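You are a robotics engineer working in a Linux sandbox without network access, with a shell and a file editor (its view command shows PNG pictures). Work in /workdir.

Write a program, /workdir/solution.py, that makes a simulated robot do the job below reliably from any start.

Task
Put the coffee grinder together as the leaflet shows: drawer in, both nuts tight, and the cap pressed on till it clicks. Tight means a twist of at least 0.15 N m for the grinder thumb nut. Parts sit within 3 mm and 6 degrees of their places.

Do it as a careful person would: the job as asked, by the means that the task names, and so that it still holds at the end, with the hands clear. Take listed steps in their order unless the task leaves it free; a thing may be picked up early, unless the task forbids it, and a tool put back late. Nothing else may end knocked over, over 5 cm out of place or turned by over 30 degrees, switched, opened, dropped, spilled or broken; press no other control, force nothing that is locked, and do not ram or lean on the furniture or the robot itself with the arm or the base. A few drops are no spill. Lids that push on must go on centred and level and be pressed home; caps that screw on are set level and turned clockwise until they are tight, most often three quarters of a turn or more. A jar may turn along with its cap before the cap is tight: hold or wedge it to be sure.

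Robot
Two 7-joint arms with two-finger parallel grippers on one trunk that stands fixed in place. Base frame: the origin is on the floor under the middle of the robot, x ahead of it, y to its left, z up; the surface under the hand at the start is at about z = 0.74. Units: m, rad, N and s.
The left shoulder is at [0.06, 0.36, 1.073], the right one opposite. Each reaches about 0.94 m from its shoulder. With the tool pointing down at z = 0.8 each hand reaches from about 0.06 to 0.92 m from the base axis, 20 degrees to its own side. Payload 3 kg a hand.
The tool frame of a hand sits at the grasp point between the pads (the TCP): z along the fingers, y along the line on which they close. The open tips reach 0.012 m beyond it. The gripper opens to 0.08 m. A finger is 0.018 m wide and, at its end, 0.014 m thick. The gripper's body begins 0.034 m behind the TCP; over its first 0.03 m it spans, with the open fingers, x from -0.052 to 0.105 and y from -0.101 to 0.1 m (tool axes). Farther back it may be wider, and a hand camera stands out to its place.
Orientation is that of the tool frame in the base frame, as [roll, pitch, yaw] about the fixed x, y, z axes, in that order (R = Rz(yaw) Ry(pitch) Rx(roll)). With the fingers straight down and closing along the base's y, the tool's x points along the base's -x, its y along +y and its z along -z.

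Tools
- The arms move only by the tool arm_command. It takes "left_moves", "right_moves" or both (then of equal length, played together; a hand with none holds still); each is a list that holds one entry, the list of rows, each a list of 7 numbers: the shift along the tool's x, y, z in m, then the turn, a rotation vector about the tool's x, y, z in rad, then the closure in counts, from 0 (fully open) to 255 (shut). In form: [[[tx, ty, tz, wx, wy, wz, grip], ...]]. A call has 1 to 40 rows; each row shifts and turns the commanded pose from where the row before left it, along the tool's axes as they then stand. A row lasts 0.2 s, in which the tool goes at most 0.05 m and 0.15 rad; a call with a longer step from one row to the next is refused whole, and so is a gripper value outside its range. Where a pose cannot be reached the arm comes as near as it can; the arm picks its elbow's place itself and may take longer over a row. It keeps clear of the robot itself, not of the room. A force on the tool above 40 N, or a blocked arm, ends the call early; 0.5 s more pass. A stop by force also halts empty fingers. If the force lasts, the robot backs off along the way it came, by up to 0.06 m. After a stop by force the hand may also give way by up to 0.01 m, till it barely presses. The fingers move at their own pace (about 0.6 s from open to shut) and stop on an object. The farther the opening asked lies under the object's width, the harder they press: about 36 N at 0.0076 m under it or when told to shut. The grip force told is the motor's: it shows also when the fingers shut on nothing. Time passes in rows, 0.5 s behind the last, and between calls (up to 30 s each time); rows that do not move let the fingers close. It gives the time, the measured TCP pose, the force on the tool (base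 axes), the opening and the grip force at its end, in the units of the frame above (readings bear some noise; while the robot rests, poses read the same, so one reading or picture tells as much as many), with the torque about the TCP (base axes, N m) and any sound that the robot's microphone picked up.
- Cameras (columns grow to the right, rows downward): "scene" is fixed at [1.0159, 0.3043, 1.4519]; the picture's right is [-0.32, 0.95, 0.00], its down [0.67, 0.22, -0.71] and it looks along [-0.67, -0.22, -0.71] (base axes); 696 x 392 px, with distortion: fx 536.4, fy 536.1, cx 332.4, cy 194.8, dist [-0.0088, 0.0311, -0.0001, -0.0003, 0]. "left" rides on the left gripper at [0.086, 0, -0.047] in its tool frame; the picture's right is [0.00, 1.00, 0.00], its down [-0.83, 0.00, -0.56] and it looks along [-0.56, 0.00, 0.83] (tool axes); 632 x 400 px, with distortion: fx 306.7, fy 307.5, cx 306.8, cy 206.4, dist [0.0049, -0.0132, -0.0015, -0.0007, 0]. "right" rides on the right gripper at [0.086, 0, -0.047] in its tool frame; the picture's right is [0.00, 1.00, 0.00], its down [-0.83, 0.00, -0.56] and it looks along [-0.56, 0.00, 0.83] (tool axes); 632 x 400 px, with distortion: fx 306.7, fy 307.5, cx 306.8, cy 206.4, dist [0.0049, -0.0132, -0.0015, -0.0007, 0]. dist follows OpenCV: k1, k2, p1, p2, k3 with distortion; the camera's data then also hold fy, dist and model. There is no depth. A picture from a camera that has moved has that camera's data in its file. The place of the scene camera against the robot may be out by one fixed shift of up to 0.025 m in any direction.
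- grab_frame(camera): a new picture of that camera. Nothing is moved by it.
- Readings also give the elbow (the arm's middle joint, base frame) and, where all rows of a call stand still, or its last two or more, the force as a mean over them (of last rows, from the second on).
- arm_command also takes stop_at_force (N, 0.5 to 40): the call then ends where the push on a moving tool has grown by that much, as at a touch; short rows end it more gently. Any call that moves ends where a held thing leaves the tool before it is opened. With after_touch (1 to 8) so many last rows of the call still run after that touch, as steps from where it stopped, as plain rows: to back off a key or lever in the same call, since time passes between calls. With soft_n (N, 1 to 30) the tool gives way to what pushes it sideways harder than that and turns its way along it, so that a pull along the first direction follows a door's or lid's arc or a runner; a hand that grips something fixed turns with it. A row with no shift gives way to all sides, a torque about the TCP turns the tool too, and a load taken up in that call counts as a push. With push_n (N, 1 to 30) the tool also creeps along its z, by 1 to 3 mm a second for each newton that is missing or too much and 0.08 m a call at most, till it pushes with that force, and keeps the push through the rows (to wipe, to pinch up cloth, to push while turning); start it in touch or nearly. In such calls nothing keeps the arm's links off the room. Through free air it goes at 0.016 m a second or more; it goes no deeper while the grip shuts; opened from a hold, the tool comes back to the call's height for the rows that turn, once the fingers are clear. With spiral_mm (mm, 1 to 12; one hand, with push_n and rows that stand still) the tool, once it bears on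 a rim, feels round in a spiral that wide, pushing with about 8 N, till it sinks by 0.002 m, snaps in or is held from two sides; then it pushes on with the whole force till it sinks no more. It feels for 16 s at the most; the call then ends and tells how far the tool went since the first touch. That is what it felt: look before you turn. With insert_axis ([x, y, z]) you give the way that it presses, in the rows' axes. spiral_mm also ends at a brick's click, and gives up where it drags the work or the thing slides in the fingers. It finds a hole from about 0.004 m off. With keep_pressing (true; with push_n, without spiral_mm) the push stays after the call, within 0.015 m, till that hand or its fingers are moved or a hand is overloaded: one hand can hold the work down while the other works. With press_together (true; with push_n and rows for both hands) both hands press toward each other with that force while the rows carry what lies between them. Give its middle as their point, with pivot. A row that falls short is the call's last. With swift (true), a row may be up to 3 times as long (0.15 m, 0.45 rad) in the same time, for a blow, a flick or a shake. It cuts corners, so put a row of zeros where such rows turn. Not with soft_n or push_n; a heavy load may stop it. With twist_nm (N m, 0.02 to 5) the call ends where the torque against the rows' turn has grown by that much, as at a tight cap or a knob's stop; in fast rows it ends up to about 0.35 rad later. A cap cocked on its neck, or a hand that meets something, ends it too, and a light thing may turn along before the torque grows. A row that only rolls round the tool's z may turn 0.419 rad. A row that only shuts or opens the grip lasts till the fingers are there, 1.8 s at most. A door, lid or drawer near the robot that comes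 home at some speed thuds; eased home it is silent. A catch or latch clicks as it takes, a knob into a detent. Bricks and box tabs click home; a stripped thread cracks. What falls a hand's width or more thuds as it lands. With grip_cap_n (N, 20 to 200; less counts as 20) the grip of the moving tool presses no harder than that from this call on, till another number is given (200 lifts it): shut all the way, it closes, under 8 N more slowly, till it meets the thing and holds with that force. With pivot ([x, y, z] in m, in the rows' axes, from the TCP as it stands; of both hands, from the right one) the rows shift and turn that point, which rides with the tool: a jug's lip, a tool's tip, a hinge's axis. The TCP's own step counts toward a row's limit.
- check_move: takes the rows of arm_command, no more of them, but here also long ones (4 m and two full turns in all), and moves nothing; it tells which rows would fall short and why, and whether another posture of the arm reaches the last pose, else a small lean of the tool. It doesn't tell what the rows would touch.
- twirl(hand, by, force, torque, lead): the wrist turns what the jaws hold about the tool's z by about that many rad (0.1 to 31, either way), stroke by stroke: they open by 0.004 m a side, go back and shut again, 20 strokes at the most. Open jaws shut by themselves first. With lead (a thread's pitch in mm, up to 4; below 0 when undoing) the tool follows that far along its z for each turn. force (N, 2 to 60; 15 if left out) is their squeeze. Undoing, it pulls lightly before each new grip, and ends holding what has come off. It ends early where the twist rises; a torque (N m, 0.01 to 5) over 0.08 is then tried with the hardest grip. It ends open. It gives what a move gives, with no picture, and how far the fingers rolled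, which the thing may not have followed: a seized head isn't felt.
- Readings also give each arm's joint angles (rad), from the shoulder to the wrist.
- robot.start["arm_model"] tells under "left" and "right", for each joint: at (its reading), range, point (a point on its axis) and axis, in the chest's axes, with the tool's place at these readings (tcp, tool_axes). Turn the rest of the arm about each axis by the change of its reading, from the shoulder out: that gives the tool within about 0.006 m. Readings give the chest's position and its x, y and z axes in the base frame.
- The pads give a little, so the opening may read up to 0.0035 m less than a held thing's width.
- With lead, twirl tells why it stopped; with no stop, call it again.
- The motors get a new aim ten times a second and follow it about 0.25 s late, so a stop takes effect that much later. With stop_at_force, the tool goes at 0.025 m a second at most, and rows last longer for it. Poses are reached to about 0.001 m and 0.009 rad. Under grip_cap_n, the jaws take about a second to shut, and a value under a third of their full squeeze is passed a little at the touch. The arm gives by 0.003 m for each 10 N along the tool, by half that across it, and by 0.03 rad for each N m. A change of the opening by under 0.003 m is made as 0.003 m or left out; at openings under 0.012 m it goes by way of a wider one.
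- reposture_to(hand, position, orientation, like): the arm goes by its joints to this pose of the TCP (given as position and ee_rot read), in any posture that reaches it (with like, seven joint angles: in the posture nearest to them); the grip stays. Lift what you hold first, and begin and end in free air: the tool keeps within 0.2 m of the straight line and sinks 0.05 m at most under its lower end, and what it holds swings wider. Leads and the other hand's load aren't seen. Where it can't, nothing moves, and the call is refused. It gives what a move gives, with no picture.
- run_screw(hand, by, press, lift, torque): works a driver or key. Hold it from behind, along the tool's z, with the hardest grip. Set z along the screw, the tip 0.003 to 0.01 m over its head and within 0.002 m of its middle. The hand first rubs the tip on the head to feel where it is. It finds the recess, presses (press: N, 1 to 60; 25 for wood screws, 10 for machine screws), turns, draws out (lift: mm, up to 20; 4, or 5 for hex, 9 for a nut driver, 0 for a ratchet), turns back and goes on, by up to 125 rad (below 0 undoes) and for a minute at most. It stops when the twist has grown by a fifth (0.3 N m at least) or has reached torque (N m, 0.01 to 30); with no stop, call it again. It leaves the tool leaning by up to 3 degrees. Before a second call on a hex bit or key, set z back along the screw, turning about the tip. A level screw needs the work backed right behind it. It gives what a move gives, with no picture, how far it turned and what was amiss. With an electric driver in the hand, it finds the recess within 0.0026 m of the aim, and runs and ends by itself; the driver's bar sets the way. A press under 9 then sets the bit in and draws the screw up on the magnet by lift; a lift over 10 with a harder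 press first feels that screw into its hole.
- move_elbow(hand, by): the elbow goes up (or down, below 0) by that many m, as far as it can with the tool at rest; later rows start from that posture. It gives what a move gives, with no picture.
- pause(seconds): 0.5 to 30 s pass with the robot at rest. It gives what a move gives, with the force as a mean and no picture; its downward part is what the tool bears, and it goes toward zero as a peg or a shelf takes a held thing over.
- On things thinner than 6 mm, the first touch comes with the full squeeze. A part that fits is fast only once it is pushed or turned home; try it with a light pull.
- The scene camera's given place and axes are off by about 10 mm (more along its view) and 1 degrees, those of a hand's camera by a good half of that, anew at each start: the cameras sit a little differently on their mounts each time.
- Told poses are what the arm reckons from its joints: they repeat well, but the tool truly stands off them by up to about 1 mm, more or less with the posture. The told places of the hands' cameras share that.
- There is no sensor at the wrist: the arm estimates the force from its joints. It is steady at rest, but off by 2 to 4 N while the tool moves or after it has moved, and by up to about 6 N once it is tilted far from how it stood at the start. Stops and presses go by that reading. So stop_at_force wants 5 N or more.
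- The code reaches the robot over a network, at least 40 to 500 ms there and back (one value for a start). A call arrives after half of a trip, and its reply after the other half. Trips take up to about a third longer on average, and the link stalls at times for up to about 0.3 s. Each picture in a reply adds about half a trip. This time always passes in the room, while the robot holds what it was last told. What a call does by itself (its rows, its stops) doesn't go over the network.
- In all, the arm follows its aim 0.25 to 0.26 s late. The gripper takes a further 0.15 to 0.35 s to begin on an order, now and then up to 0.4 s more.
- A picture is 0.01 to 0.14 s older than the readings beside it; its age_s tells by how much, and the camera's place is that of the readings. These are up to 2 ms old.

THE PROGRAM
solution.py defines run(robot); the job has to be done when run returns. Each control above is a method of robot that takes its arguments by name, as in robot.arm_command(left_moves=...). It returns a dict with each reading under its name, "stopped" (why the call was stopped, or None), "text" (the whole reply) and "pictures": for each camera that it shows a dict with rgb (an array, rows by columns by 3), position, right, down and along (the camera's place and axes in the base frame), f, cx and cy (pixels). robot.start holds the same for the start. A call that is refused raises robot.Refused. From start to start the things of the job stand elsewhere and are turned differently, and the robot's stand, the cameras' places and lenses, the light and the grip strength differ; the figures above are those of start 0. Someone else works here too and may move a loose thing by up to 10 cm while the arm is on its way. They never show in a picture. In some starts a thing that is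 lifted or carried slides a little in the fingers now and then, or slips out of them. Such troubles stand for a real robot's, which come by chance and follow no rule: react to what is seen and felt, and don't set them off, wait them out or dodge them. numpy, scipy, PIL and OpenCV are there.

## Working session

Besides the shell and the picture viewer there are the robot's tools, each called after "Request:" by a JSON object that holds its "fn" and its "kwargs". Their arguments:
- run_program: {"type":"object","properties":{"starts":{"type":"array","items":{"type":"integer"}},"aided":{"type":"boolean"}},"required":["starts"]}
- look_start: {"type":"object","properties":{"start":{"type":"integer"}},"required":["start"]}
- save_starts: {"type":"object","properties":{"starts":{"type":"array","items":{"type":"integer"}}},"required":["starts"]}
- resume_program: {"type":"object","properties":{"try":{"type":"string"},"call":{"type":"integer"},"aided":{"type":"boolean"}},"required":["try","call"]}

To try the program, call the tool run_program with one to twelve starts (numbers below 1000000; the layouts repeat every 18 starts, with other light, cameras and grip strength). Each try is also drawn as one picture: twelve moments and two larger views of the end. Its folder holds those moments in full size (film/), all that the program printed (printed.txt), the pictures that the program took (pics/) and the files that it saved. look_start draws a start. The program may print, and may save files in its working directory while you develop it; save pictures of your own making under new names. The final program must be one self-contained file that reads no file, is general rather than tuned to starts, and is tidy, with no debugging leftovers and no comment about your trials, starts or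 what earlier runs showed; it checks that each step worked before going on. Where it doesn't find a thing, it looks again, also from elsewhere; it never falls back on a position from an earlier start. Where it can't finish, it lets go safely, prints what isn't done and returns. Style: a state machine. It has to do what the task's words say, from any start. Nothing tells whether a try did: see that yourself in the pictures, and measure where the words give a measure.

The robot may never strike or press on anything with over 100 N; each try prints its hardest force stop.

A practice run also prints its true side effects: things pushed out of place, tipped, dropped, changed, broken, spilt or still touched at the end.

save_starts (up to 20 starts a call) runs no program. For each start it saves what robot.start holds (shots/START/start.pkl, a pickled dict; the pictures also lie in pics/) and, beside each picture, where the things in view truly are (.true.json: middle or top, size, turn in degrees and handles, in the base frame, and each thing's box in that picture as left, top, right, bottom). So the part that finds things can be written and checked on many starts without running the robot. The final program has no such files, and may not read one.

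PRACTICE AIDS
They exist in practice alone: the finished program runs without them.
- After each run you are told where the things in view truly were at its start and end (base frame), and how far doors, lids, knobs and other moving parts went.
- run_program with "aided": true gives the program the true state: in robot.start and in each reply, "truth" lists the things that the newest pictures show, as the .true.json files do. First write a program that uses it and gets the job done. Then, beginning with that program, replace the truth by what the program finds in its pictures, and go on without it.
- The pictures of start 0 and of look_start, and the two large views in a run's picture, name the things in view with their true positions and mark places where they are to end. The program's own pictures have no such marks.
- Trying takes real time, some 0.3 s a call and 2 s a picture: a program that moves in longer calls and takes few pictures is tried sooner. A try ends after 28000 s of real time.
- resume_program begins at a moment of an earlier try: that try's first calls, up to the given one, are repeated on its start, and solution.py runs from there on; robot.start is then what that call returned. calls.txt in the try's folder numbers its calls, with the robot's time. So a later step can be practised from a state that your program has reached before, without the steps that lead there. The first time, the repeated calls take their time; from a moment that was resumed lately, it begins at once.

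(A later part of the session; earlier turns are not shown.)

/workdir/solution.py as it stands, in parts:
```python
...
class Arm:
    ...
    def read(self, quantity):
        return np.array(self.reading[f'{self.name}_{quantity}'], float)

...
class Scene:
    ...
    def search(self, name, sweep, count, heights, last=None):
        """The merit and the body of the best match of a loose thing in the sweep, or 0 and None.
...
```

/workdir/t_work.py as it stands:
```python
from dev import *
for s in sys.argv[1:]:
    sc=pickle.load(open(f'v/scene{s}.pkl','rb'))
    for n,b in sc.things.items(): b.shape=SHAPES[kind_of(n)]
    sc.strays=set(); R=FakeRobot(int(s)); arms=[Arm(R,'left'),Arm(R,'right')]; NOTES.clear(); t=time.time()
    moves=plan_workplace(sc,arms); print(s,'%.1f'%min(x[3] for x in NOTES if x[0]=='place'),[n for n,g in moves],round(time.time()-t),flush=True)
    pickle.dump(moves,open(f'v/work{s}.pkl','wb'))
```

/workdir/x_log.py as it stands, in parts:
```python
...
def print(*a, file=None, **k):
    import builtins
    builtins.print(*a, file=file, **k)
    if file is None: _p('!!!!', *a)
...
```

```bash
cd /workdir && sed -n 420,860p src/g_job.py
```

```text
        if shove is None:
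            raise Trouble('no way was found to make room')
        arm, tool, shift = shove
        back = -SHOVE_ROOM * unit(shift)
        self.use(arm)
        arm.ask_gap(SHOVE_GAP)
        self.travel(raised(shifted(tool, back), HOVER))
        if self.feel(shifted(tool, back), 5 * MM) > 5 * MM:
            raise Trouble('the fingers met something beside the case')
        short = self.feel(shifted(tool, shift), 3 * MM, SHOVE)
        self.scene.move('case', shifted(self.scene.case.pose, shift - short * unit(shift)))
        self.go([shifted(arm.aim, back), raised(shifted(arm.aim, back), HOVER)])
        return self.survey

    def pick(self):
        """Lines the open fingers up on the part by sight, grips it and lifts it."""
        plan, scene, arm = self.plan, self.scene, self.plan.arm
        self.use(arm)
        before, shape = self.part.pose, self.part.shape

        def standing():
            part = self.part
            if part.shape.period or part.leans:
                return part.settled @ plan.pick_turn
            return level(part.position, yaw_of(before)) @ plan.pick_turn

        arm.ask_gap(plan.grip.opening(14))
        self.travel(raised(standing() @ plan.grasp, HOVER))
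        for _ in range(3):
            views, last = [arm.look()], self.part.position
            if not scene.find_near(plan.name, views, 0.03):
                raise Trouble(f'the {self.kind} is not where it was')
            note('shift', (self.part.position - last) * 1e3)
            change = inverse(before) @ self.part.pose
            if (self.part.shape is not shape or norm(change[:3, 3]) > 7 * MM
                    or shape.period and abs(yaw_of(change)) > 0.15):
                self.agenda = None
                return self.setback(f'the {self.kind} lies otherwise than it did', self.choose)
            if norm(self.part.position - last) < 2 * MM:
                break
        grasp = standing() @ plan.grasp
        clear = self.part.cloud[:, 2].max() + 0.02 - grasp[2, 3]
        self.go([raised(grasp, np.clip(clear, 0.02, HOVER - 0.01))])
        if self.feel(grasp, 5 * MM) > 2 * MM:
            raise Trouble(f'the fingers met something on the way to the {self.kind}')
        views.append(arm.look())
        if not scene.track(plan.name, views):
            raise Trouble(f'the {self.kind} is not between the fingers')
        miss = (inverse(arm.aim) @ standing() @ plan.grasp)[:3, 3]
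        note('miss', miss)
        if norm(miss) > 1.5 * MM:
            self.feel(standing() @ plan.grasp)
        arm.set_gap(0)
        self.origin = standing()
        self.hold = inverse(arm.look().tool) @ self.origin
        self.hold[1, 3] = inverse(plan.grasp)[1, 3]
        self.check_hold()
        self.go(straight(arm.aim, raised(arm.aim, 0.02), 0.007))
        return self.delivery()

    def delivery(self):
        if self.goal is not None:
            return self.set_down
        return self.slide_in if self.kind == 'drawer' else self.insert

    def set_down(self):
        """Stands the held thing on the table."""
        self.travel(self.tool_for(raised(self.goal, 0.03)))
        self.sight()
        if self.feel(self.tool_for(raised(self.goal, 0.004)), 5 * MM) > 8 * MM:
            raise Trouble(f'something is in the way of the {self.kind}')
        self.feel(self.tool_for(raised(self.goal, -0.001)), 2 * MM)
        self.let_go()
        part = self.part
        part.pose = self.goal @ self.plan.put_turn
        if part.pose[2, 2] < 0.9:       # it had fallen, and has been tipped back
            pose = part.pose @ part.shape.lie
            part.shape, part.pose = SHAPES[self.kind], level((*pose[:2, 3], TABLE), yaw_of(pose))
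        self.go([raised(self.arm.aim, HOVER)])
        if not self.scene.find_near(self.plan.name, [self.arm.look()], 0.03):
            raise Trouble(f'the {self.kind} is not where it was set down')
        return self.survey if self.retries else self.choose

    def slide_in(self):
        """Slides the drawer into the case, as far as the fingers can hold it."""
        def drawer_at(out, lift=DRAWER_LIFT):
            return self.tool_for(self.seat() @ pose_of((0, -out, lift)))

        plate = place(self.scene.case.pose, PLATE_TOP * MM * UP)
        self.travel(self.facing(plate, drawer_at(0, 0.16)))
        self.take_aim()
        self.travel(drawer_at(DRAWER_OUT, 0.03))
        if self.feel(drawer_at(DRAWER_OUT), 5 * MM) > 2 * MM:
            raise Trouble('the drawer met something before the case')
        self.sight()
        self.feel(drawer_at(DRAWER_OUT - 3 * MM))
        if self.feel(drawer_at(drawer_stop(self.plan.grasp))) > 3 * MM:
            self.feel(drawer_at(DRAWER_OUT))
            raise Trouble('the drawer does not go into the case')
        self.let_go()
        self.on_seat = True
        self.go([raised(self.arm.aim, HOVER)])
        return self.push_drawer

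    def push_drawer(self):
        """Pushes the drawer home by its knob, with shut fingers."""
        seat = self.seat()
        out = -place(inverse(seat), self.part.position)[1]
        cost, arm, push = plan_push(seat, out, self.scene.relief('drawer'), self.by_readiness())
        if not np.isfinite(cost):
            raise Trouble('there is no room to push the drawer')

        def fingers_at(out, height=0.0):
            return seat @ pose_of((0, -out, height)) @ push

        self.use(arm)
        arm.ask_gap(0)
        self.travel(fingers_at(out + PUSH_ROOM, HOVER))
        if self.feel(fingers_at(out + PUSH_ROOM), 5 * MM) > 5 * MM:
            raise Trouble('the fingers met something before the drawer')
        self.feel(fingers_at(4 * MM))
        self.feel(fingers_at(-2 * MM), 1 * MM, 5)
        self.go([fingers_at(0.015), fingers_at(0.015, HOVER)])
        arm.set_gap(FULL_GAP)
        return self.check

    def insert(self):
        """Lowers the held part over or into each of its guides, and on to its seat."""
        step, scene = self.step, self.scene

        def part_at(height):
            return self.tool_for(raised(self.seat(guide), (height - step.seat[2]) * MM))

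        mouth, guide = step.mouths[0]
        self.arm.heard = ''
        tallest = max(scene.things[name].cloud[:, 2].max() for name in ['case', *self.done])
        self.travel(part_at(max(mouth + 30, (tallest - TABLE) / MM + 12)))
        self.take_aim(guide)
        end = step.seat[2] + self.plan.drop / MM
        for mouth, guide in step.mouths:
            if self.height() < mouth - 3:
                continue
            if self.feel(part_at(mouth + 5), 5 * MM) > 2 * MM:
                raise Trouble(f'the {self.kind} met something above its seat')
            self.take_aim('case' if guide == 'spindle' else guide)
            self.feel(part_at(mouth + 1.5), 2 * MM)
            self.enter(part_at(max(mouth - 6, end)), mouth, guide)
        if self.kind not in ('nut', 'cap'):
            self.feel(raised(self.arm.aim, (end - self.height()) * MM))
            if self.height() > end + SHORTFALL:
                raise Trouble(f'the {self.kind} sticks above its seat')
        if self.kind == 'bridge':   # its play is taken up against the crank's pull on the spindle
            self.feel(shifted(self.arm.aim, -3 * MM * scene.case.pose[:3, 0]), 1 * MM)
        self.check_hold()
        self.let_go(6.5)
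        self.on_seat = True
        if self.kind == 'nut':
            self.slack, self.idle_twists = THREAD, []
            return self.run_down
        if self.rise(0.03) > 0.01:
            raise Trouble(f'the fingers do not come clear of the {self.kind}')
        return self.press_cap if self.kind == 'cap' else self.check

    def press_cap(self):
        """Presses the cap home with shut fingers, listening for its click."""
        arm, relief = self.arm, self.scene.relief()
        top = place(self.part.pose, 16 * MM * UP) + 12 * MM * UP
        tools = np.array([tool_pose(top, heading) for heading in np.radians(np.arange(0, 360, 15))])
        tool = tools[(arm_costs(arm, tools, relief) + hand_costs(
            raised(tools, 2 * MM), (0,), relief, relief)).argmin()]
        self.travel(raised(tool, 0.02))
        arm.set_gap(0)
        self.feel(raised(tool, -4 * MM), 2 * MM)
        self.feel(raised(arm.aim, -0.024), 1.5 * MM, CAP_PRESS)
        self.fast = 'snap' in arm.heard or 'click' in arm.heard
        note('pressed', self.fast, arm.heard)
        self.go([raised(arm.tool, 0.03)])
        arm.set_gap(GRIPS['cap'].opening(14))
        return self.check

    def wrist_round(self):
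        """Tool poses on the seated nut, in clockwise order, through which the wrist can roll."""
        arm, point = self.arm, place(self.seat(), 16 * MM * UP)
        bearing = arm.polar(tool_pose(point))[0]
        rolls = np.arange(*arm.limits[6] + [0.4, -0.4], TWIST_STEP)[::-arm.side]
        tools = np.array([tool_pose(point, bearing + arm.side * roll) for roll in rolls])
        relief = self.scene.relief('case', self.plan.name, *self.done)
        costs = arm_costs(arm, tools, relief) + hand_costs(tools, (0.04,), relief, relief)
        runs = np.flatnonzero(np.diff(np.r_[0, np.isfinite(costs), 0])).reshape(-1, 2)
        if not len(runs) or np.diff(runs).max() < 3:
            raise Trouble('there is no room to turn the nut')
        return tools[slice(*runs[np.diff(runs).argmax()])]

    def regrip(self, tool, gap):
        """Lets go of the nut and rolls back to this pose; the next move takes it at this gap."""
        arm = self.arm
        arm.ask_gap(GRIPS['nut'].opening(6.5))
        if norm(arm.tool[:3, 3] - tool[:3, 3]) > 6 * MM:
            self.travel(raised(tool, 0.03))
            if self.feel(tool) > 2 * MM:
                raise Trouble('the fingers met something on the way to the nut')
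        else:
            self.unhindered(arm.roll(arm.side * (arm.polar(arm.aim)[2] - arm.polar(tool)[2])))
        self.idle_twists.append(arm.read('moment')[2])
        arm.aim = arm.tool
        self.go([tool])
        arm.ask_gap(gap)

    def run_down(self):
        """Spins the nut down its stud in long strokes, with a grip that slips before it harms."""
        arm, tools = self.arm, self.wrist_round()
        count = int(np.ceil(2 * np.pi * self.slack / PITCH / (TWIST_STEP * (len(tools) - 1))))
        advance = self.slack / max(count, 1)
        for _ in range(count):
            self.regrip(raised(tools[0], self.slack), GRIPS['nut'].opening(-3))
            self.unhindered(arm.roll(2 * np.pi * advance / PITCH, 0.7 * advance))
            self.check_hold()
            self.slack -= advance
            self.idle_twists.append(arm.read('moment')[2])
            note('stroke', arm.tool[:3, 3] * 1e3, arm.read('wrist_force'), arm.read('moment') * 100, arm.read('grip_force'))
        return self.tighten

    def case_turned(self):
        """How far the case has gone round clockwise with the nut since it was last seen."""
        scene, stud, views = self.scene, self.seat(), [self.arm.look()]
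        fits = []
        for turn in np.arange(4) * TWIST_STEP / 3:
            pose = stud @ level((0, 0, 0), -turn) @ inverse(self.step.pose)
            score, pose = scene.fit('case', views, pose, STANDING, (2.5, 1.5, 0.8))
            fits.append((score - 0.3 * turn, pose))
        score, pose = best_of(fits)
        turn = wrap(yaw_of(stud) - yaw_of(pose)) if score > CONVINCING else 0
        if turn > np.radians(2):
            scene.move('case', pose)
        return turn

    def tighten(self):
        """Twists the nut with the hardest grip, a little at a time and with the case in view, till
        the wrist feels it bear, it takes the case along, or the knurl forces the jaws apart."""
        arm, tools = self.arm, self.wrist_round()
        count = min(TWISTS, len(tools) - 1)
        cameras = carried(tools, CAMERA[None])[count // 2:count // 2 - count, 0]
        start = tools[norm(cameras - self.scene.case.position).argmax()]
        twists, corners = [], 0
        while not self.fast and len(twists) < 4 * TWISTS:
            if len(twists) % count == 0:
                self.regrip(start, 0)
            gap = arm.gap
            self.unhindered(arm.roll(TWIST_STEP))
            self.check_hold()
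            twists.append(arm.read('moment')[2] - np.mean(self.idle_twists))
            corners += arm.gap > gap + CORNER
            turned = self.case_turned()
            self.fast = (sum(twists[-TWISTS:]) > TWISTS * TIGHT or turned > np.radians(2)
                         or corners >= 3)
            note('twist', round(twists[-1], 2), round(np.degrees(turned), 1), corners, round(arm.gap * 1e3, 1), arm.read('grip_force'))
        arm.ask_gap(GRIPS['nut'].opening(14))
        self.go([arm.aim])
        self.rise(0.03)
        return self.check

    def check(self):
        """Makes sure by sight that this step's part sits where it belongs."""
        scene, step, views = self.scene, self.step, [self.arm.look()]
        if not (self.find_on_seat(views) and self.seated()):
            views += self.look_at(place(self.seat(), self.part.shape.middle), 0.24)
            if not self.find_on_seat(views):
                self.on_seat = False
                scene.strays.add(step.name)
                raise Trouble('it is not at its seat')
        unproven = self.kind in ('nut', 'cap') and not self.fast
        if not self.seated() or unproven and self.mishaps.count(NOT_HOME) < 2:
            return self.setback(NOT_HOME, self.amend)
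        if unproven:
            print(f'Not done: the {step.name} sits at its seat, but gave no sign of being fast.')
            self.loose.append(step.name)
        self.part.pose = scene.case.pose @ step.resting
        scene.fitted.append(step.name)
        self.mishaps, self.on_seat = [], False
        for arm in self.arms:
            arm.shunned.clear()
        return self.choose

    def amend(self):
        """Goes at a part again that is at its seat but not home."""
        above = self.part.position[2] - self.seat()[2, 3]
        self.slack, self.fast = np.clip(above - PITCH, max(self.slack, 0), THREAD), False
        ways = {'drawer': self.push_drawer, 'nut': self.run_down, 'cap': self.press_cap}
        return ways.get(self.kind, self.choose)

    def inspect(self):
        """Measures how the crank points and how far the spindle leans within its play. A nudge to
        the one may upset the other, so both are measured again after each."""
        views = self.look_at(self.scene.things['cap'].middle, 0.22)
        self.track_case(views)
        self.turn, self.lean = self.crank_turn(views), self.cap_offset(views)
        self.inspections += 1
        if self.inspections <= NUDGES:
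            if self.turn > np.radians(1.5 + 0.5 * self.inspections):
                return self.point_crank
            if norm(self.lean) > 1.8 * MM and 'cap' not in self.loose:
                return self.centre_spindle
        if self.turn > np.radians(6):
            print(f'Not done: the crank is turned {np.degrees(self.turn):.0f} degrees off.')
        if norm(self.lean) > 3 * MM:
            print(f"Not done: the cap sits {norm(self.lean) / MM:.1f} mm off the case's axis.")
        return self.finish

    def point_crank(self):
        """Makes the crank point as in the leaflet, by closing the fingers on its knob's place."""
        widest = 10 + 140 * self.turn
        if self.straddle('crank', KNOB, CRANK.resting, widest):
            for room in (*spread(widest, 0.5, 4.5)[1:], 10):
                self.arm.set_gap(KNOB.opening(room))
            self.rise(HOVER)
        return self.inspect

    def centre_spindle(self):
        """Nudges the cap toward the case's axis, with the inside of a finger."""
        seat = CAP.pose @ level(self.lean, np.arctan2(self.lean[1], self.lean[0]) - np.pi / 2)
        if self.straddle('cap', CAP_SIDES, seat, 12):
            way = -self.scene.case.pose[:3, :3] @ self.lean
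            centred = shifted(self.arm.aim, way)
            past = (self.arm.gap - CAP_SIDES.width * MM) / 2 + OVERSHOOT
            self.feel(shifted(centred, past * unit(way)), 1.5 * MM)
            self.go(straight(self.arm.aim, centred, 1.5 * MM))
            self.rise(0.03)
        return self.inspect

    def get_clear(self):
        """Lifts the hand straight up, with the part if it is still held and comes along. A part
        on the spindle is left there, as it might bind and draw the spindle out."""
        if self.hold is not None and not self.holds_part():
            self.let_go(14)
            self.on_seat = self.goal is None and norm((self.part.pose - self.seat())[:2, 3]) < 0.04
            self.scene.strays.add(self.plan.name)
        elif self.hold is not None and self.goal is None and self.on_spindle():
            self.let_go(6.5)
            self.on_seat = True
        elif self.hold is None and self.on_seat and self.holds_part():
            self.arm.set_gap(self.plan.grip.opening(8))
        if self.rise(0.05) > 0.02 and self.hold is not None:
            self.let_go()
            self.on_seat = self.goal is None
            self.rise(0.05)

    def recover(self):
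        """Gets clear after a mishap and looks again before going on."""
        self.arm.shunned.append(self.arm.tool)
        self.get_clear()
        if self.hold is None and not self.on_seat:
            return self.survey
        if self.goal is not None:
            self.goal, self.plan.put_turn, self.retries = self.origin, np.eye(4), 1
            return self.set_down
        before = self.scene.case.pose
        found = self.scene.find_near('case', self.look_at(self.scene.case.middle, 0.33), 0.11)
        if self.hold is None:
            self.on_seat = found
            return self.check if found else self.survey
        self.retries += 1
        if not found or self.retries > 2 or norm(self.scene.case.position - before[:3, 3]) > 0.01:
            self.goal, self.plan.put_turn = self.origin, np.eye(4)
        return self.delivery()

    def give_up(self):
        """Puts back what is held, takes the hands clear and tells what is left undone."""
        left = [step.name for step in STEPS[len(self.done):]] or ['the last inspection']
        print('Not done:', ', '.join(left))
        with contextlib.suppress(*FAULTS):
            self.get_clear()
            if self.hold is not None:
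                self.goal, self.plan.put_turn = self.origin, np.eye(4)
                self.set_down()
        if self.hold is not None:
            with contextlib.suppress(*FAULTS):
                self.feel(raised(self.arm.aim, TABLE - self.arm.aim[2, 3]), 5 * MM)
                self.let_go()
        return self.finish

    def finish(self):
        with contextlib.suppress(*FAULTS):
            self.park()


def run(robot):
    Job(robot).run()
```

```bash
cd /workdir && (time OMP_NUM_THREADS=1 timeout 500 python3 - 0 1 5 6 14 < t_work.py) 2>&1 | tail -12
```

```text
0 21.6 ['case'] 4
1 32.9 ['drawer', 'case'] 68
5 26.2 ['case'] 20
6 41.1 ['ring', 'nut 2', 'case'] 84
14 24.6 ['case'] 10

real	3m6.246s
user	3m1.652s
sys	0m4.271s
```

```bash
cd /workdir && python3 - <<'E'
import ast,re,collections
s=open('solution.py').read()
t=ast.parse(s)
names=set()
for n in ast.walk(t):
    if isinstance(n,(ast.FunctionDef,ast.ClassDef)): names.add(n.name)
for n in t.body:
    if isinstance(n,ast.Assign):
        for x in ast.walk(n):
            if isinstance(x,ast.Name) and isinstance(x.ctx,ast.Store): names.add(x.id)
    if isinstance(n,(ast.Import,ast.ImportFrom)):
        for a in n.names: names.add((a.asname or a.name).split('.')[0])
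c=collections.Counter(re.findall(r'\w+',s))
print([n for n in names if c[n]<2])
print([l for l in s.splitlines() if re.search(r'open\(|pickle|truth|\bstart \d|trial|TODO',l)][:10])
E
cp solution.py final_v3.py
```

```text
[]
[]
```

Request:
{"fn": "run_program", "kwargs": {"starts": [195,199,200,203,204,207]}}

```text
start 195: the program ran to its end; ended at 689 s after 333 calls; force stops 0; side effects: none; picture: runs/038_start195/film.png
truly, at the start (base frame, m): grinder case middle [0.562, -0.02, 0.805], turned -177.0 degrees; grounds drawer middle [0.623, 0.109, 0.758], turned 72.0 degrees; grinding ring middle [0.34, 0.124, 0.752], turned -25.0 degrees; grinder spindle middle [0.704, -0.089, 0.798], turned -179.0 degrees; brass hopper middle [0.757, 0.086, 0.758], turned -125.0 degrees; green bridge middle [0.411, -0.06, 0.756], turned -175.0 degrees; black spacer middle [0.299, -0.014, 0.75], turned 143.0 degrees; grinder crank middle [0.436, 0.113, 0.759], turned -118.0 degrees; grinder thumb nut middle [0.348, 0.206, 0.747], turned -59.0 degrees; grinder thumb nut middle [0.38, 0.026, 0.747], turned -102.0 degrees; red dome cap middle [0.707, -0.002, 0.748], turned 81.0 degrees; grinder leaflet middle [0.56, -0.244, 0.873], turned 180.0 degrees; bridge rest middle [0.411, -0.06, 0.746], turned -175.0 degrees; box leaflet middle [0.63, -0.456, 0.873], turned 0.0 degrees; spindle block middle [0.704, -0.089, 0.75], turned -179.0 degrees
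truly, at the end (base frame, m): grinder case middle [0.518, 0.034, 0.805], turned 59.0 degrees; grounds drawer middle [0.544, 0.018, 0.768], turned 59.0 degrees; grinding ring middle [0.52, 0.032, 0.812], turned -37.0 degrees; grinder spindle middle [0.521, 0.032, 0.853], turned -167.0 degrees; brass hopper middle [0.521, 0.032, 0.83], turned -98.0 degrees; green bridge middle [0.52, 0.032, 0.856], turned 59.0 degrees; black spacer middle [0.521, 0.032, 0.87], turned 165.0 degrees; grinder crank middle [0.541, 0.065, 0.897], turned 60.0 degrees; grinder thumb nut middle [0.494, -0.01, 0.867], turned -93.0 degrees; grinder thumb nut middle [0.546, 0.076, 0.867], turned -57.0 degrees; red dome cap middle [0.522, 0.033, 0.905], turned 73.0 degrees; red tin middle [0.36, -0.587, 0.75], turned -5.0 degrees

start 199: the program ran to its end; ended at 828 s after 405 calls; force stops 0; side effects: none; picture: runs/038_start199/film.png
truly, at the start (base frame, m): grinder case middle [0.559, -0.067, 0.805], turned 178.0 degrees; grounds drawer middle [0.677, 0.148, 0.758], turned 20.0 degrees; grinding ring middle [0.332, 0.098, 0.752], turned 66.0 degrees; grinder spindle middle [0.678, -0.098, 0.798], turned 174.0 degrees; brass hopper middle [0.703, 0.01, 0.758], turned 125.0 degrees; green bridge middle [0.405, -0.096, 0.756], turned 164.0 degrees; black spacer middle [0.349, -0.034, 0.75], turned -101.0 degrees; grinder crank middle [0.478, 0.086, 0.759], turned -2.0 degrees; grinder thumb nut middle [0.41, 0.133, 0.747], turned -128.0 degrees; grinder thumb nut middle [0.59, 0.086, 0.747], turned 25.0 degrees; red dome cap middle [0.448, 0.016, 0.748], turned -6.0 degrees; grinder leaflet middle [0.56, -0.244, 0.873], turned 180.0 degrees; spindle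 block middle [0.678, -0.098, 0.75], turned 174.0 degrees; box leaflet middle [0.63, -0.456, 0.873], turned 0.0 degrees; centre cap middle [0.87, -0.075, 0.748], turned 180.0 degrees; enamel clock face middle [0.895, -0.275, 0.754], turned 180.0 degrees
truly, at the end (base frame, m): grinder case middle [0.57, -0.053, 0.805], turned -108.0 degrees; grounds drawer middle [0.542, -0.043, 0.768], turned -108.0 degrees; grinding ring middle [0.569, -0.053, 0.812], turned -8.0 degrees; grinder spindle middle [0.569, -0.053, 0.853], turned 167.0 degrees; brass hopper middle [0.569, -0.052, 0.83], turned -48.0 degrees; green bridge middle [0.568, -0.053, 0.856], turned 72.0 degrees; black spacer middle [0.569, -0.053, 0.87], turned -88.0 degrees; grinder crank middle [0.556, -0.089, 0.897], turned -110.0 degrees; grinder thumb nut middle [0.553, -0.1, 0.867], turned -160.0 degrees; grinder thumb nut middle [0.584, -0.005, 0.867], turned 34.0 degrees; red dome cap middle [0.569, -0.053, 0.905], turned -51.0 degrees
drawer: the move was stopped: stopped in row 6 (left hand): the held thing left the tool; the commanded pose is now the measured one

start 200: the program ran to its end; ended at 1015 s after 495 calls; force stops 0; side effects: none; picture: runs/038_start200/film.png
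truly, at the start (base frame, m): grinder case middle [0.515, -0.011, 0.805], turned 176.0 degrees; grounds drawer middle [0.551, 0.136, 0.758], turned 44.0 degrees; grinding ring middle [0.291, 0.16, 0.752], turned 0.0 degrees; grinder spindle middle [0.636, -0.048, 0.798], turned -167.0 degrees; brass hopper middle [0.742, 0.072, 0.758], turned -145.0 degrees; green bridge middle [0.369, -0.05, 0.756], turned 171.0 degrees; black spacer middle [0.35, 0.22, 0.75], turned 33.0 degrees; grinder crank middle [0.39, 0.104, 0.759], turned 12.0 degrees; grinder thumb nut middle [0.435, 0.229, 0.747], turned 161.0 degrees; grinder thumb nut middle [0.376, 0.02, 0.747], turned 154.0 degrees; red dome cap middle [0.411, 0.166, 0.748], turned 105.0 degrees; spindle block middle [0.636, -0.048, 0.75], turned -167.0 degrees; grinder leaflet middle [0.51, -0.194, 0.873], turned 180.0 degrees; centre cap middle [0.82, -0.025, 0.748], turned 180.0 degrees; short hour hand middle [0.854, -0.085, 0.745], turned 180.0 degrees; clock thumb nut middle [0.88, -0.025, 0.747], turned 180.0 degrees
truly, at the end (base frame, m): grinder case middle [0.517, -0.011, 0.805], turned 175.0 degrees; grounds drawer middle [0.52, 0.019, 0.768], turned 175.0 degrees; grinding ring middle [0.518, -0.01, 0.812], turned -23.0 degrees; grinder spindle middle [0.518, -0.01, 0.853], turned 164.0 degrees; brass hopper middle [0.517, -0.009, 0.83], turned 128.0 degrees; green bridge middle [0.518, -0.01, 0.856], turned -5.0 degrees; black spacer middle [0.518, -0.011, 0.87], turned -50.0 degrees; grinder crank middle [0.48, -0.006, 0.897], turned 173.0 degrees; grinder thumb nut middle [0.467, -0.005, 0.867], turned 160.0 degrees; grinder thumb nut middle [0.567, -0.014, 0.867], turned 96.0 degrees; red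 dome cap middle [0.517, -0.01, 0.905], turned 92.0 degrees
drawer: the drawer has to be moved on the table first
drawer: the drawer lies otherwise than it did
drawer: the drawer lies otherwise than it did
bridge: the move was stopped: stopped in row 4 (right hand): the held thing left the tool; the commanded pose is now the measured one
crank: the move was stopped: stopped in row 23 (left hand): the held thing left the tool; the commanded pose is now the measured one
crank: the crank has to be moved on the table first

start 203: the program ran to its end; ended at 667 s after 364 calls; force stops 0; side effects: none; picture: runs/038_start203/film.png
truly, at the start (base frame, m): grinder case middle [0.506, -0.089, 0.805], turned 177.0 degrees; grounds drawer middle [0.599, 0.101, 0.758], turned -126.0 degrees; grinding ring middle [0.347, 0.094, 0.752], turned 163.0 degrees; grinder spindle middle [0.636, -0.107, 0.798], turned 176.0 degrees; brass hopper middle [0.751, -0.036, 0.758], turned 10.0 degrees; green bridge middle [0.345, -0.135, 0.756], turned 180.0 degrees; black spacer middle [0.36, -0.044, 0.75], turned -95.0 degrees; grinder crank middle [0.294, -0.051, 0.759], turned -49.0 degrees; grinder thumb nut middle [0.405, 0.003, 0.747], turned -166.0 degrees; red dome cap middle [0.502, 0.087, 0.748], turned 19.0 degrees; grinder leaflet middle [0.51, -0.293, 0.873], turned -179.0 degrees; box leaflet middle [0.58, -0.506, 0.873], turned 0.0 degrees; spindle block middle [0.636, -0.107, 0.75], turned 176.0 degrees; enamel clock face middle [0.845, -0.325, 0.754], turned 180.0 degrees; dial rest middle [0.845, -0.325, 0.746], turned 180.0 degrees; long minute hand middle [0.847, -0.235, 0.745], turned 90.0 degrees
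truly, at the end (base frame, m): grinder case middle [0.508, -0.115, 0.805], turned -168.0 degrees; grounds drawer middle [0.503, -0.085, 0.768], turned -168.0 degrees; grinding ring middle [0.507, -0.114, 0.812], turned 108.0 degrees; grinder spindle middle [0.508, -0.113, 0.853], turned -166.0 degrees; brass hopper middle [0.508, -0.114, 0.83], turned 23.0 degrees; green bridge middle [0.507, -0.114, 0.856], turned 12.0 degrees; black spacer middle [0.508, -0.113, 0.87], turned -41.0 degrees; grinder crank middle [0.471, -0.121, 0.897], turned -166.0 degrees; grinder thumb nut middle [0.459, -0.123, 0.867], turned 30.0 degrees; grinder thumb nut middle [0.557, -0.103, 0.867], turned 161.0 degrees; red dome cap middle [0.507, -0.112, 0.905], turned 6.0 degrees

start 204: the program ran to its end; ended at 758 s after 408 calls; force stops 1, the hardest at 40 N; side effects: none; picture: runs/038_start204/film.png
truly, at the start (base frame, m): grinder case middle [0.361, -0.126, 0.805], turned -98.0 degrees; grounds drawer middle [0.659, -0.035, 0.758], turned 23.0 degrees; grinding ring middle [0.382, -0.006, 0.752], turned 93.0 degrees; grinder spindle middle [0.599, -0.201, 0.798], turned -154.0 degrees; brass hopper middle [0.753, -0.226, 0.758], turned -103.0 degrees; green bridge middle [0.376, -0.24, 0.756], turned -170.0 degrees; black spacer middle [0.533, -0.063, 0.75], turned -164.0 degrees; grinder crank middle [0.521, -0.011, 0.759], turned -1.0 degrees; grinder thumb nut middle [0.516, 0.032, 0.747], turned -96.0 degrees; grinder thumb nut middle [0.255, -0.336, 0.747], turned 10.0 degrees; red dome cap middle [0.574, -0.058, 0.748], turned -96.0 degrees; grinder leaflet middle [0.51, -0.394, 0.873], turned 180.0 degrees; bridge rest middle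 [0.376, -0.24, 0.746], turned -170.0 degrees; spindle block middle [0.599, -0.201, 0.75], turned -154.0 degrees; box leaflet middle [0.58, -0.606, 0.873], turned 0.0 degrees
truly, at the end (base frame, m): grinder case middle [0.335, -0.03, 0.805], turned 127.0 degrees; grounds drawer middle [0.359, -0.012, 0.768], turned 127.0 degrees; grinding ring middle [0.338, -0.03, 0.812], turned 141.0 degrees; grinder spindle middle [0.338, -0.029, 0.853], turned -133.0 degrees; brass hopper middle [0.338, -0.03, 0.83], turned -54.0 degrees; green bridge middle [0.337, -0.029, 0.856], turned 127.0 degrees; black spacer middle [0.338, -0.029, 0.87], turned 127.0 degrees; grinder crank middle [0.315, 0.002, 0.896], turned 127.0 degrees; grinder thumb nut middle [0.367, -0.069, 0.867], turned -109.0 degrees; grinder thumb nut middle [0.307, 0.011, 0.867], turned 11.0 degrees; red dome cap middle [0.337, -0.028, 0.905], turned -109.0 degrees; box leaflet middle [0.58, -0.606, 0.873], turned 0.0 degrees
spacer: the move was stopped: stopped in row 1 (right hand): the force on the tool passed its limit at 40 N (the readings are from after the stop); the commanded pose is now the measured one

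start 207: the program ran to its end; ended at 1992 s after 761 calls; force stops 0; side effects: none; picture: runs/038_start207/film.png
truly, at the start (base frame, m): grinder case middle [0.613, 0.029, 0.805], turned -94.0 degrees; grounds drawer middle [0.488, 0.102, 0.758], turned -179.0 degrees; grinding ring middle [0.338, 0.073, 0.752], turned 54.0 degrees; grinder spindle middle [0.729, -0.097, 0.798], turned -171.0 degrees; brass hopper middle [0.862, 0.026, 0.758], turned 37.0 degrees; green bridge middle [0.492, -0.094, 0.756], turned 173.0 degrees; black spacer middle [0.549, 0.182, 0.75], turned 2.0 degrees; grinder crank middle [0.748, 0.056, 0.759], turned 42.0 degrees; grinder thumb nut middle [0.477, -0.034, 0.747], turned 66.0 degrees; grinder thumb nut middle [0.776, -0.022, 0.747], turned 98.0 degrees; red dome cap middle [0.706, 0.125, 0.748], turned -135.0 degrees; grinder leaflet middle [0.61, -0.244, 0.873], turned 180.0 degrees; bridge rest middle [0.492, -0.094, 0.746], turned 173.0 degrees; spindle block middle [0.729, -0.097, 0.75], turned -171.0 degrees; box leaflet middle [0.68, -0.456, 0.873], turned 0.0 degrees
truly, at the end (base frame, m): grinder case middle [0.653, 0.053, 0.805], turned -129.0 degrees; grounds drawer middle [0.386, -0.016, 0.758], turned 0.0 degrees; grinding ring middle [0.543, 0.104, 0.752], turned -76.0 degrees; grinder spindle middle [0.729, -0.097, 0.798], turned -171.0 degrees; brass hopper middle [0.77, 0.152, 0.758], turned 95.0 degrees; green bridge middle [0.492, -0.094, 0.756], turned 173.0 degrees; black spacer middle [0.457, 0.02, 0.75], turned -126.0 degrees; grinder crank middle [0.603, 0.165, 0.759], turned 155.0 degrees; grinder thumb nut middle [0.477, -0.034, 0.747], turned 66.0 degrees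; grinder thumb nut middle [0.662, 0.176, 0.747], turned 16.0 degrees; red dome cap middle [0.387, -0.113, 0.748], turned -112.0 degrees
drawer: the move was stopped: stopped in row 4 (left hand): the held thing left the tool; the commanded pose is now the measured one
drawer: the move was stopped: stopped in row 2 (right hand): the held thing left the tool; the commanded pose is now the measured one
drawer: the move was stopped: stopped in row 3 (left hand): the held thing left the tool; the commanded pose is now the measured one
drawer: the move was stopped: stopped in row 1 (right hand): the held thing left the tool; the commanded pose is now the measured one
drawer: the move was stopped: stopped in row 34 (left hand): the held thing left the tool; the commanded pose is now the measured one
drawer: the move was stopped: stopped in row 3 (right hand): the held thing left the tool; the commanded pose is now the measured one
drawer: the move was stopped: stopped in row 15 (left hand): the held thing left the tool; the commanded pose is now the measured one
drawer: the move was stopped: stopped in row 1 (right hand): the held thing left the tool; the commanded pose is now the measured one
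drawer: the move was stopped: stopped in row 1 (left hand): the held thing left the tool; the commanded pose is now the measured one
drawer: the move was stopped: stopped in row 3 (right hand): the held thing left the tool; the commanded pose is now the measured one
drawer: the move was stopped: stopped in row 24 (left hand): the held thing left the tool; the commanded pose is now the measured one
drawer: the move was stopped: stopped in row 3 (right hand): the held thing left the tool; the commanded pose is now the measured one
drawer: the move was stopped: stopped in row 3 (left hand): the held thing left the tool; the commanded pose is now the measured one
drawer: the move was stopped: stopped in row 3 (right hand): the held thing left the tool; the commanded pose is now the measured one
drawer: the move was stopped: stopped in row 2 (left hand): the held thing left the tool; the commanded pose is now the measured one
drawer: the move was stopped: stopped in row 3 (right hand): the held thing left the tool; the commanded pose is now the measured one
drawer: the move was stopped: stopped in row 3 (left hand): the held thing left the tool; the commanded pose is now the measured one
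Not done: drawer, ring, spindle, hopper, bridge, nut 1, nut 2, spacer, crank, cap
```

```bash
cd /workdir && cat meas_end.py && ls runs/038_start207 && wc -l runs/038_start207/calls.txt && sed -n 1,5p runs/038_start207/calls.txt | cut -c1-300
```

```text
import sys,numpy as np
# rows: start, case x y yaw, drawer x y yaw, ring xy, spindle xy, hopper xy, bridge x y yaw, spacer xy, crank x y yaw, nut xy, nut xy, cap xy (mm)
for line in sys.stdin:
    v=[float(x) for x in line.split()]
    if not v: continue
    s,c,yaw=int(v[0]),np.array(v[1:3]),np.radians(v[3]); X=np.array([np.cos(yaw),np.sin(yaw)]); Y=np.array([-X[1],X[0]]); a=c-2*Y
    d=lambda p,e:'%.1f'%np.linalg.norm(np.array(p)-e); w=lambda t,m:'%+.0f'%((t-v[3]+m/2)%m-m/2)
    nut=lambda p:min(d(p,a+50*X),d(p,a-50*X),key=float)
    print(s,'drawer',d(v[4:6],a-28*Y),w(v[6],360),'ring',d(v[7:9],a),'spindle',d(v[9:11],a),'hopper',d(v[11:13],a),'bridge',d(v[13:15],a),w(v[15],180),'spacer',d(v[16:18],a),'crank',d(v[18:20],a+37.5*X),w(v[20],360),'nuts',nut(v[21:23]),nut(v[23:25]),'cap',d(v[25:27],a))
calls.txt
film
film.png
pics
printed.txt
solution.py
761 runs/038_start207/calls.txt
1 1.3 s arm_command
2 2.1 s arm_command
3 6.0 s arm_command
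4 8.8 s arm_command
5 8.9 s grab_frame
```

View /workdir/runs/038_start207/film.png

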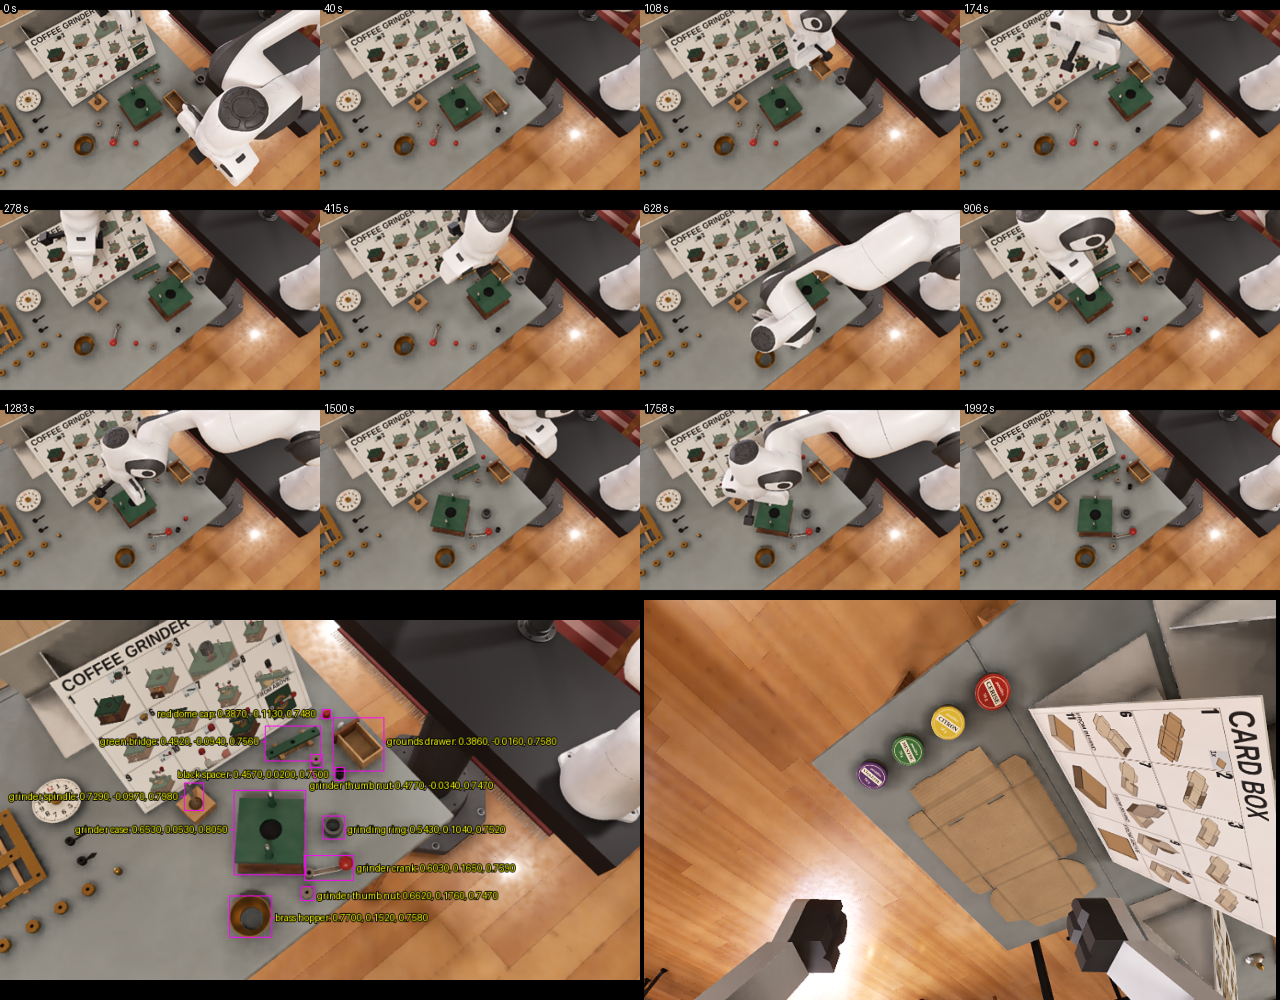

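```bash
cd /workdir && python3 meas_end.py <<'E'
195 518 34 59 544 18 59 520 32 521 32 521 32 520 32 59 521 32 541 65 60 494 -10 546 76 522 33
199 570 -53 -108 542 -43 -108 569 -53 569 -53 569 -52 568 -53 72 569 -53 556 -89 -110 553 -100 584 -5 569 -53
200 515 -11 175 520 19 175 518 -10 518 -10 517 -9 518 -10 -5 518 -11 480 -6 173 467 -5 567 -14 517 -10
200 517 -11 175 520 19 175 518 -10 518 -10 517 -9 518 -10 -5 518 -11 480 -6 173 467 -5 567 -14 517 -10
203 508 -115 -168 503 -85 -168 507 -114 508 -113 508 -114 507 -114 12 508 -113 471 -121 -166 459 -123 557 -103 507 -112
204 335 -30 127 359 -12 127 338 -30 338 -29 338 -30 337 -29 127 338 -29 315 2 127 367 -69 307 11 337 -28
E
grep -l "Not done" runs/038*/printed.txt; cat lp.py; cat sheet.py; ls runs/038_start207/pics | wc -l; ls runs/038_start207/pics | head -5; cut -d' ' -f4- runs/038_start207/calls.txt | cut -c1-60 | sort | uniq -c | sort -rn | head; cat runs/038_start207/pics/$(ls runs/038_start207/pics | grep json | sed -n 20p) | head -c 900
```

```text
195 drawer 0.6 +0 ring 1.0 spindle 1.6 hopper 1.6 bridge 1.0 +0 spacer 1.6 crank 2.0 +1 nuts 0.1 0.6 cap 2.3
199 drawer 0.9 +0 ring 1.1 spindle 1.1 hopper 1.0 bridge 0.6 +0 spacer 1.1 crank 1.1 -2 nuts 0.4 0.5 cap 1.1
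200 drawer 2.4 +0 ring 3.0 spindle 3.0 hopper 1.8 bridge 3.0 +0 spacer 3.5 crank 2.2 -2 nuts 1.7 2.1 cap 2.1
200 drawer 0.4 +0 ring 1.3 spindle 1.3 hopper 0.2 bridge 1.3 +0 spacer 2.2 crank 0.3 -2 nuts 0.5 0.6 cap 1.0
203 drawer 1.4 +0 ring 1.1 spindle 0.4 hopper 1.0 bridge 1.1 +0 spacer 0.4 crank 0.2 +2 nuts 0.5 0.6 cap 1.2
204 drawer 0.1 +0 ring 1.8 spindle 1.4 hopper 1.8 bridge 0.5 +0 spacer 1.4 crank 1.3 +0 nuts 0.4 0.5 cap 0.9
runs/038_start207/printed.txt
import json,glob,os,sys,numpy as np
r,lo,hi=sys.argv[1],int(sys.argv[2]),int(sys.argv[3])
for f in sorted(glob.glob(f'/workdir/runs/{r}/pics/*.json')):
    b=os.path.basename(f)
    if 'true' in f or not lo<=int(b[:3])<=hi: continue
    j=json.load(open(f)); y=np.array(j['right']); d=np.array(j['down']); a=np.array(j['along']); x=-.83*d-.56*a; z=-.56*d+.83*a; t=np.array(j['position'])-.086*x+.047*z
    print(b[:-5].replace('_left','L').replace('_right','R'),np.round(t*1e3-[0,0,740]).astype(int),'h%d t%d'%(np.degrees(np.arctan2(-y[0],y[1])),np.degrees(np.arccos(min(1,-z[2]/np.linalg.norm(z))))),end=' | ')
print()
import cv2,glob,sys,numpy as np
run,out,ids=sys.argv[1],sys.argv[2],[int(x) for x in sys.argv[3:]]; cols=4; size=(395,250); ims=[]
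for i in ids:
    f=glob.glob(f'/workdir/runs/{run}/pics/{i:03d}_*.png')[0]; im=cv2.resize(cv2.imread(f),size,interpolation=cv2.INTER_AREA); cv2.putText(im,str(i),(5,22),0,.7,(0,255,255),2); ims.append(im)
ims+=[ims[0]*0]*(-len(ims)%cols); cv2.imwrite('/workdir/v/'+out,np.vstack([np.hstack(ims[i:i+cols]) for i in range(0,len(ims),cols)]))
562
000_left.json
000_left.png
000_right.json
000_right.png
000_scene.json
    423 arm_command
    278 grab_frame
     60 move_elbow
{"position": [0.6873, -0.0568, 0.8343], "right": [-0.362, 0.9321, 0.0029], "down": [0.6463, 0.2488, 0.7213], "along": [0.6717, 0.263, -0.6926], "f": 306.7, "cx": 306.8, "cy": 206.4, "fy": 307.5, "dist": [0.0049, -0.0132, -0.0015, -0.0007, 0], "model": "radial", "age_s": 0.045}
```

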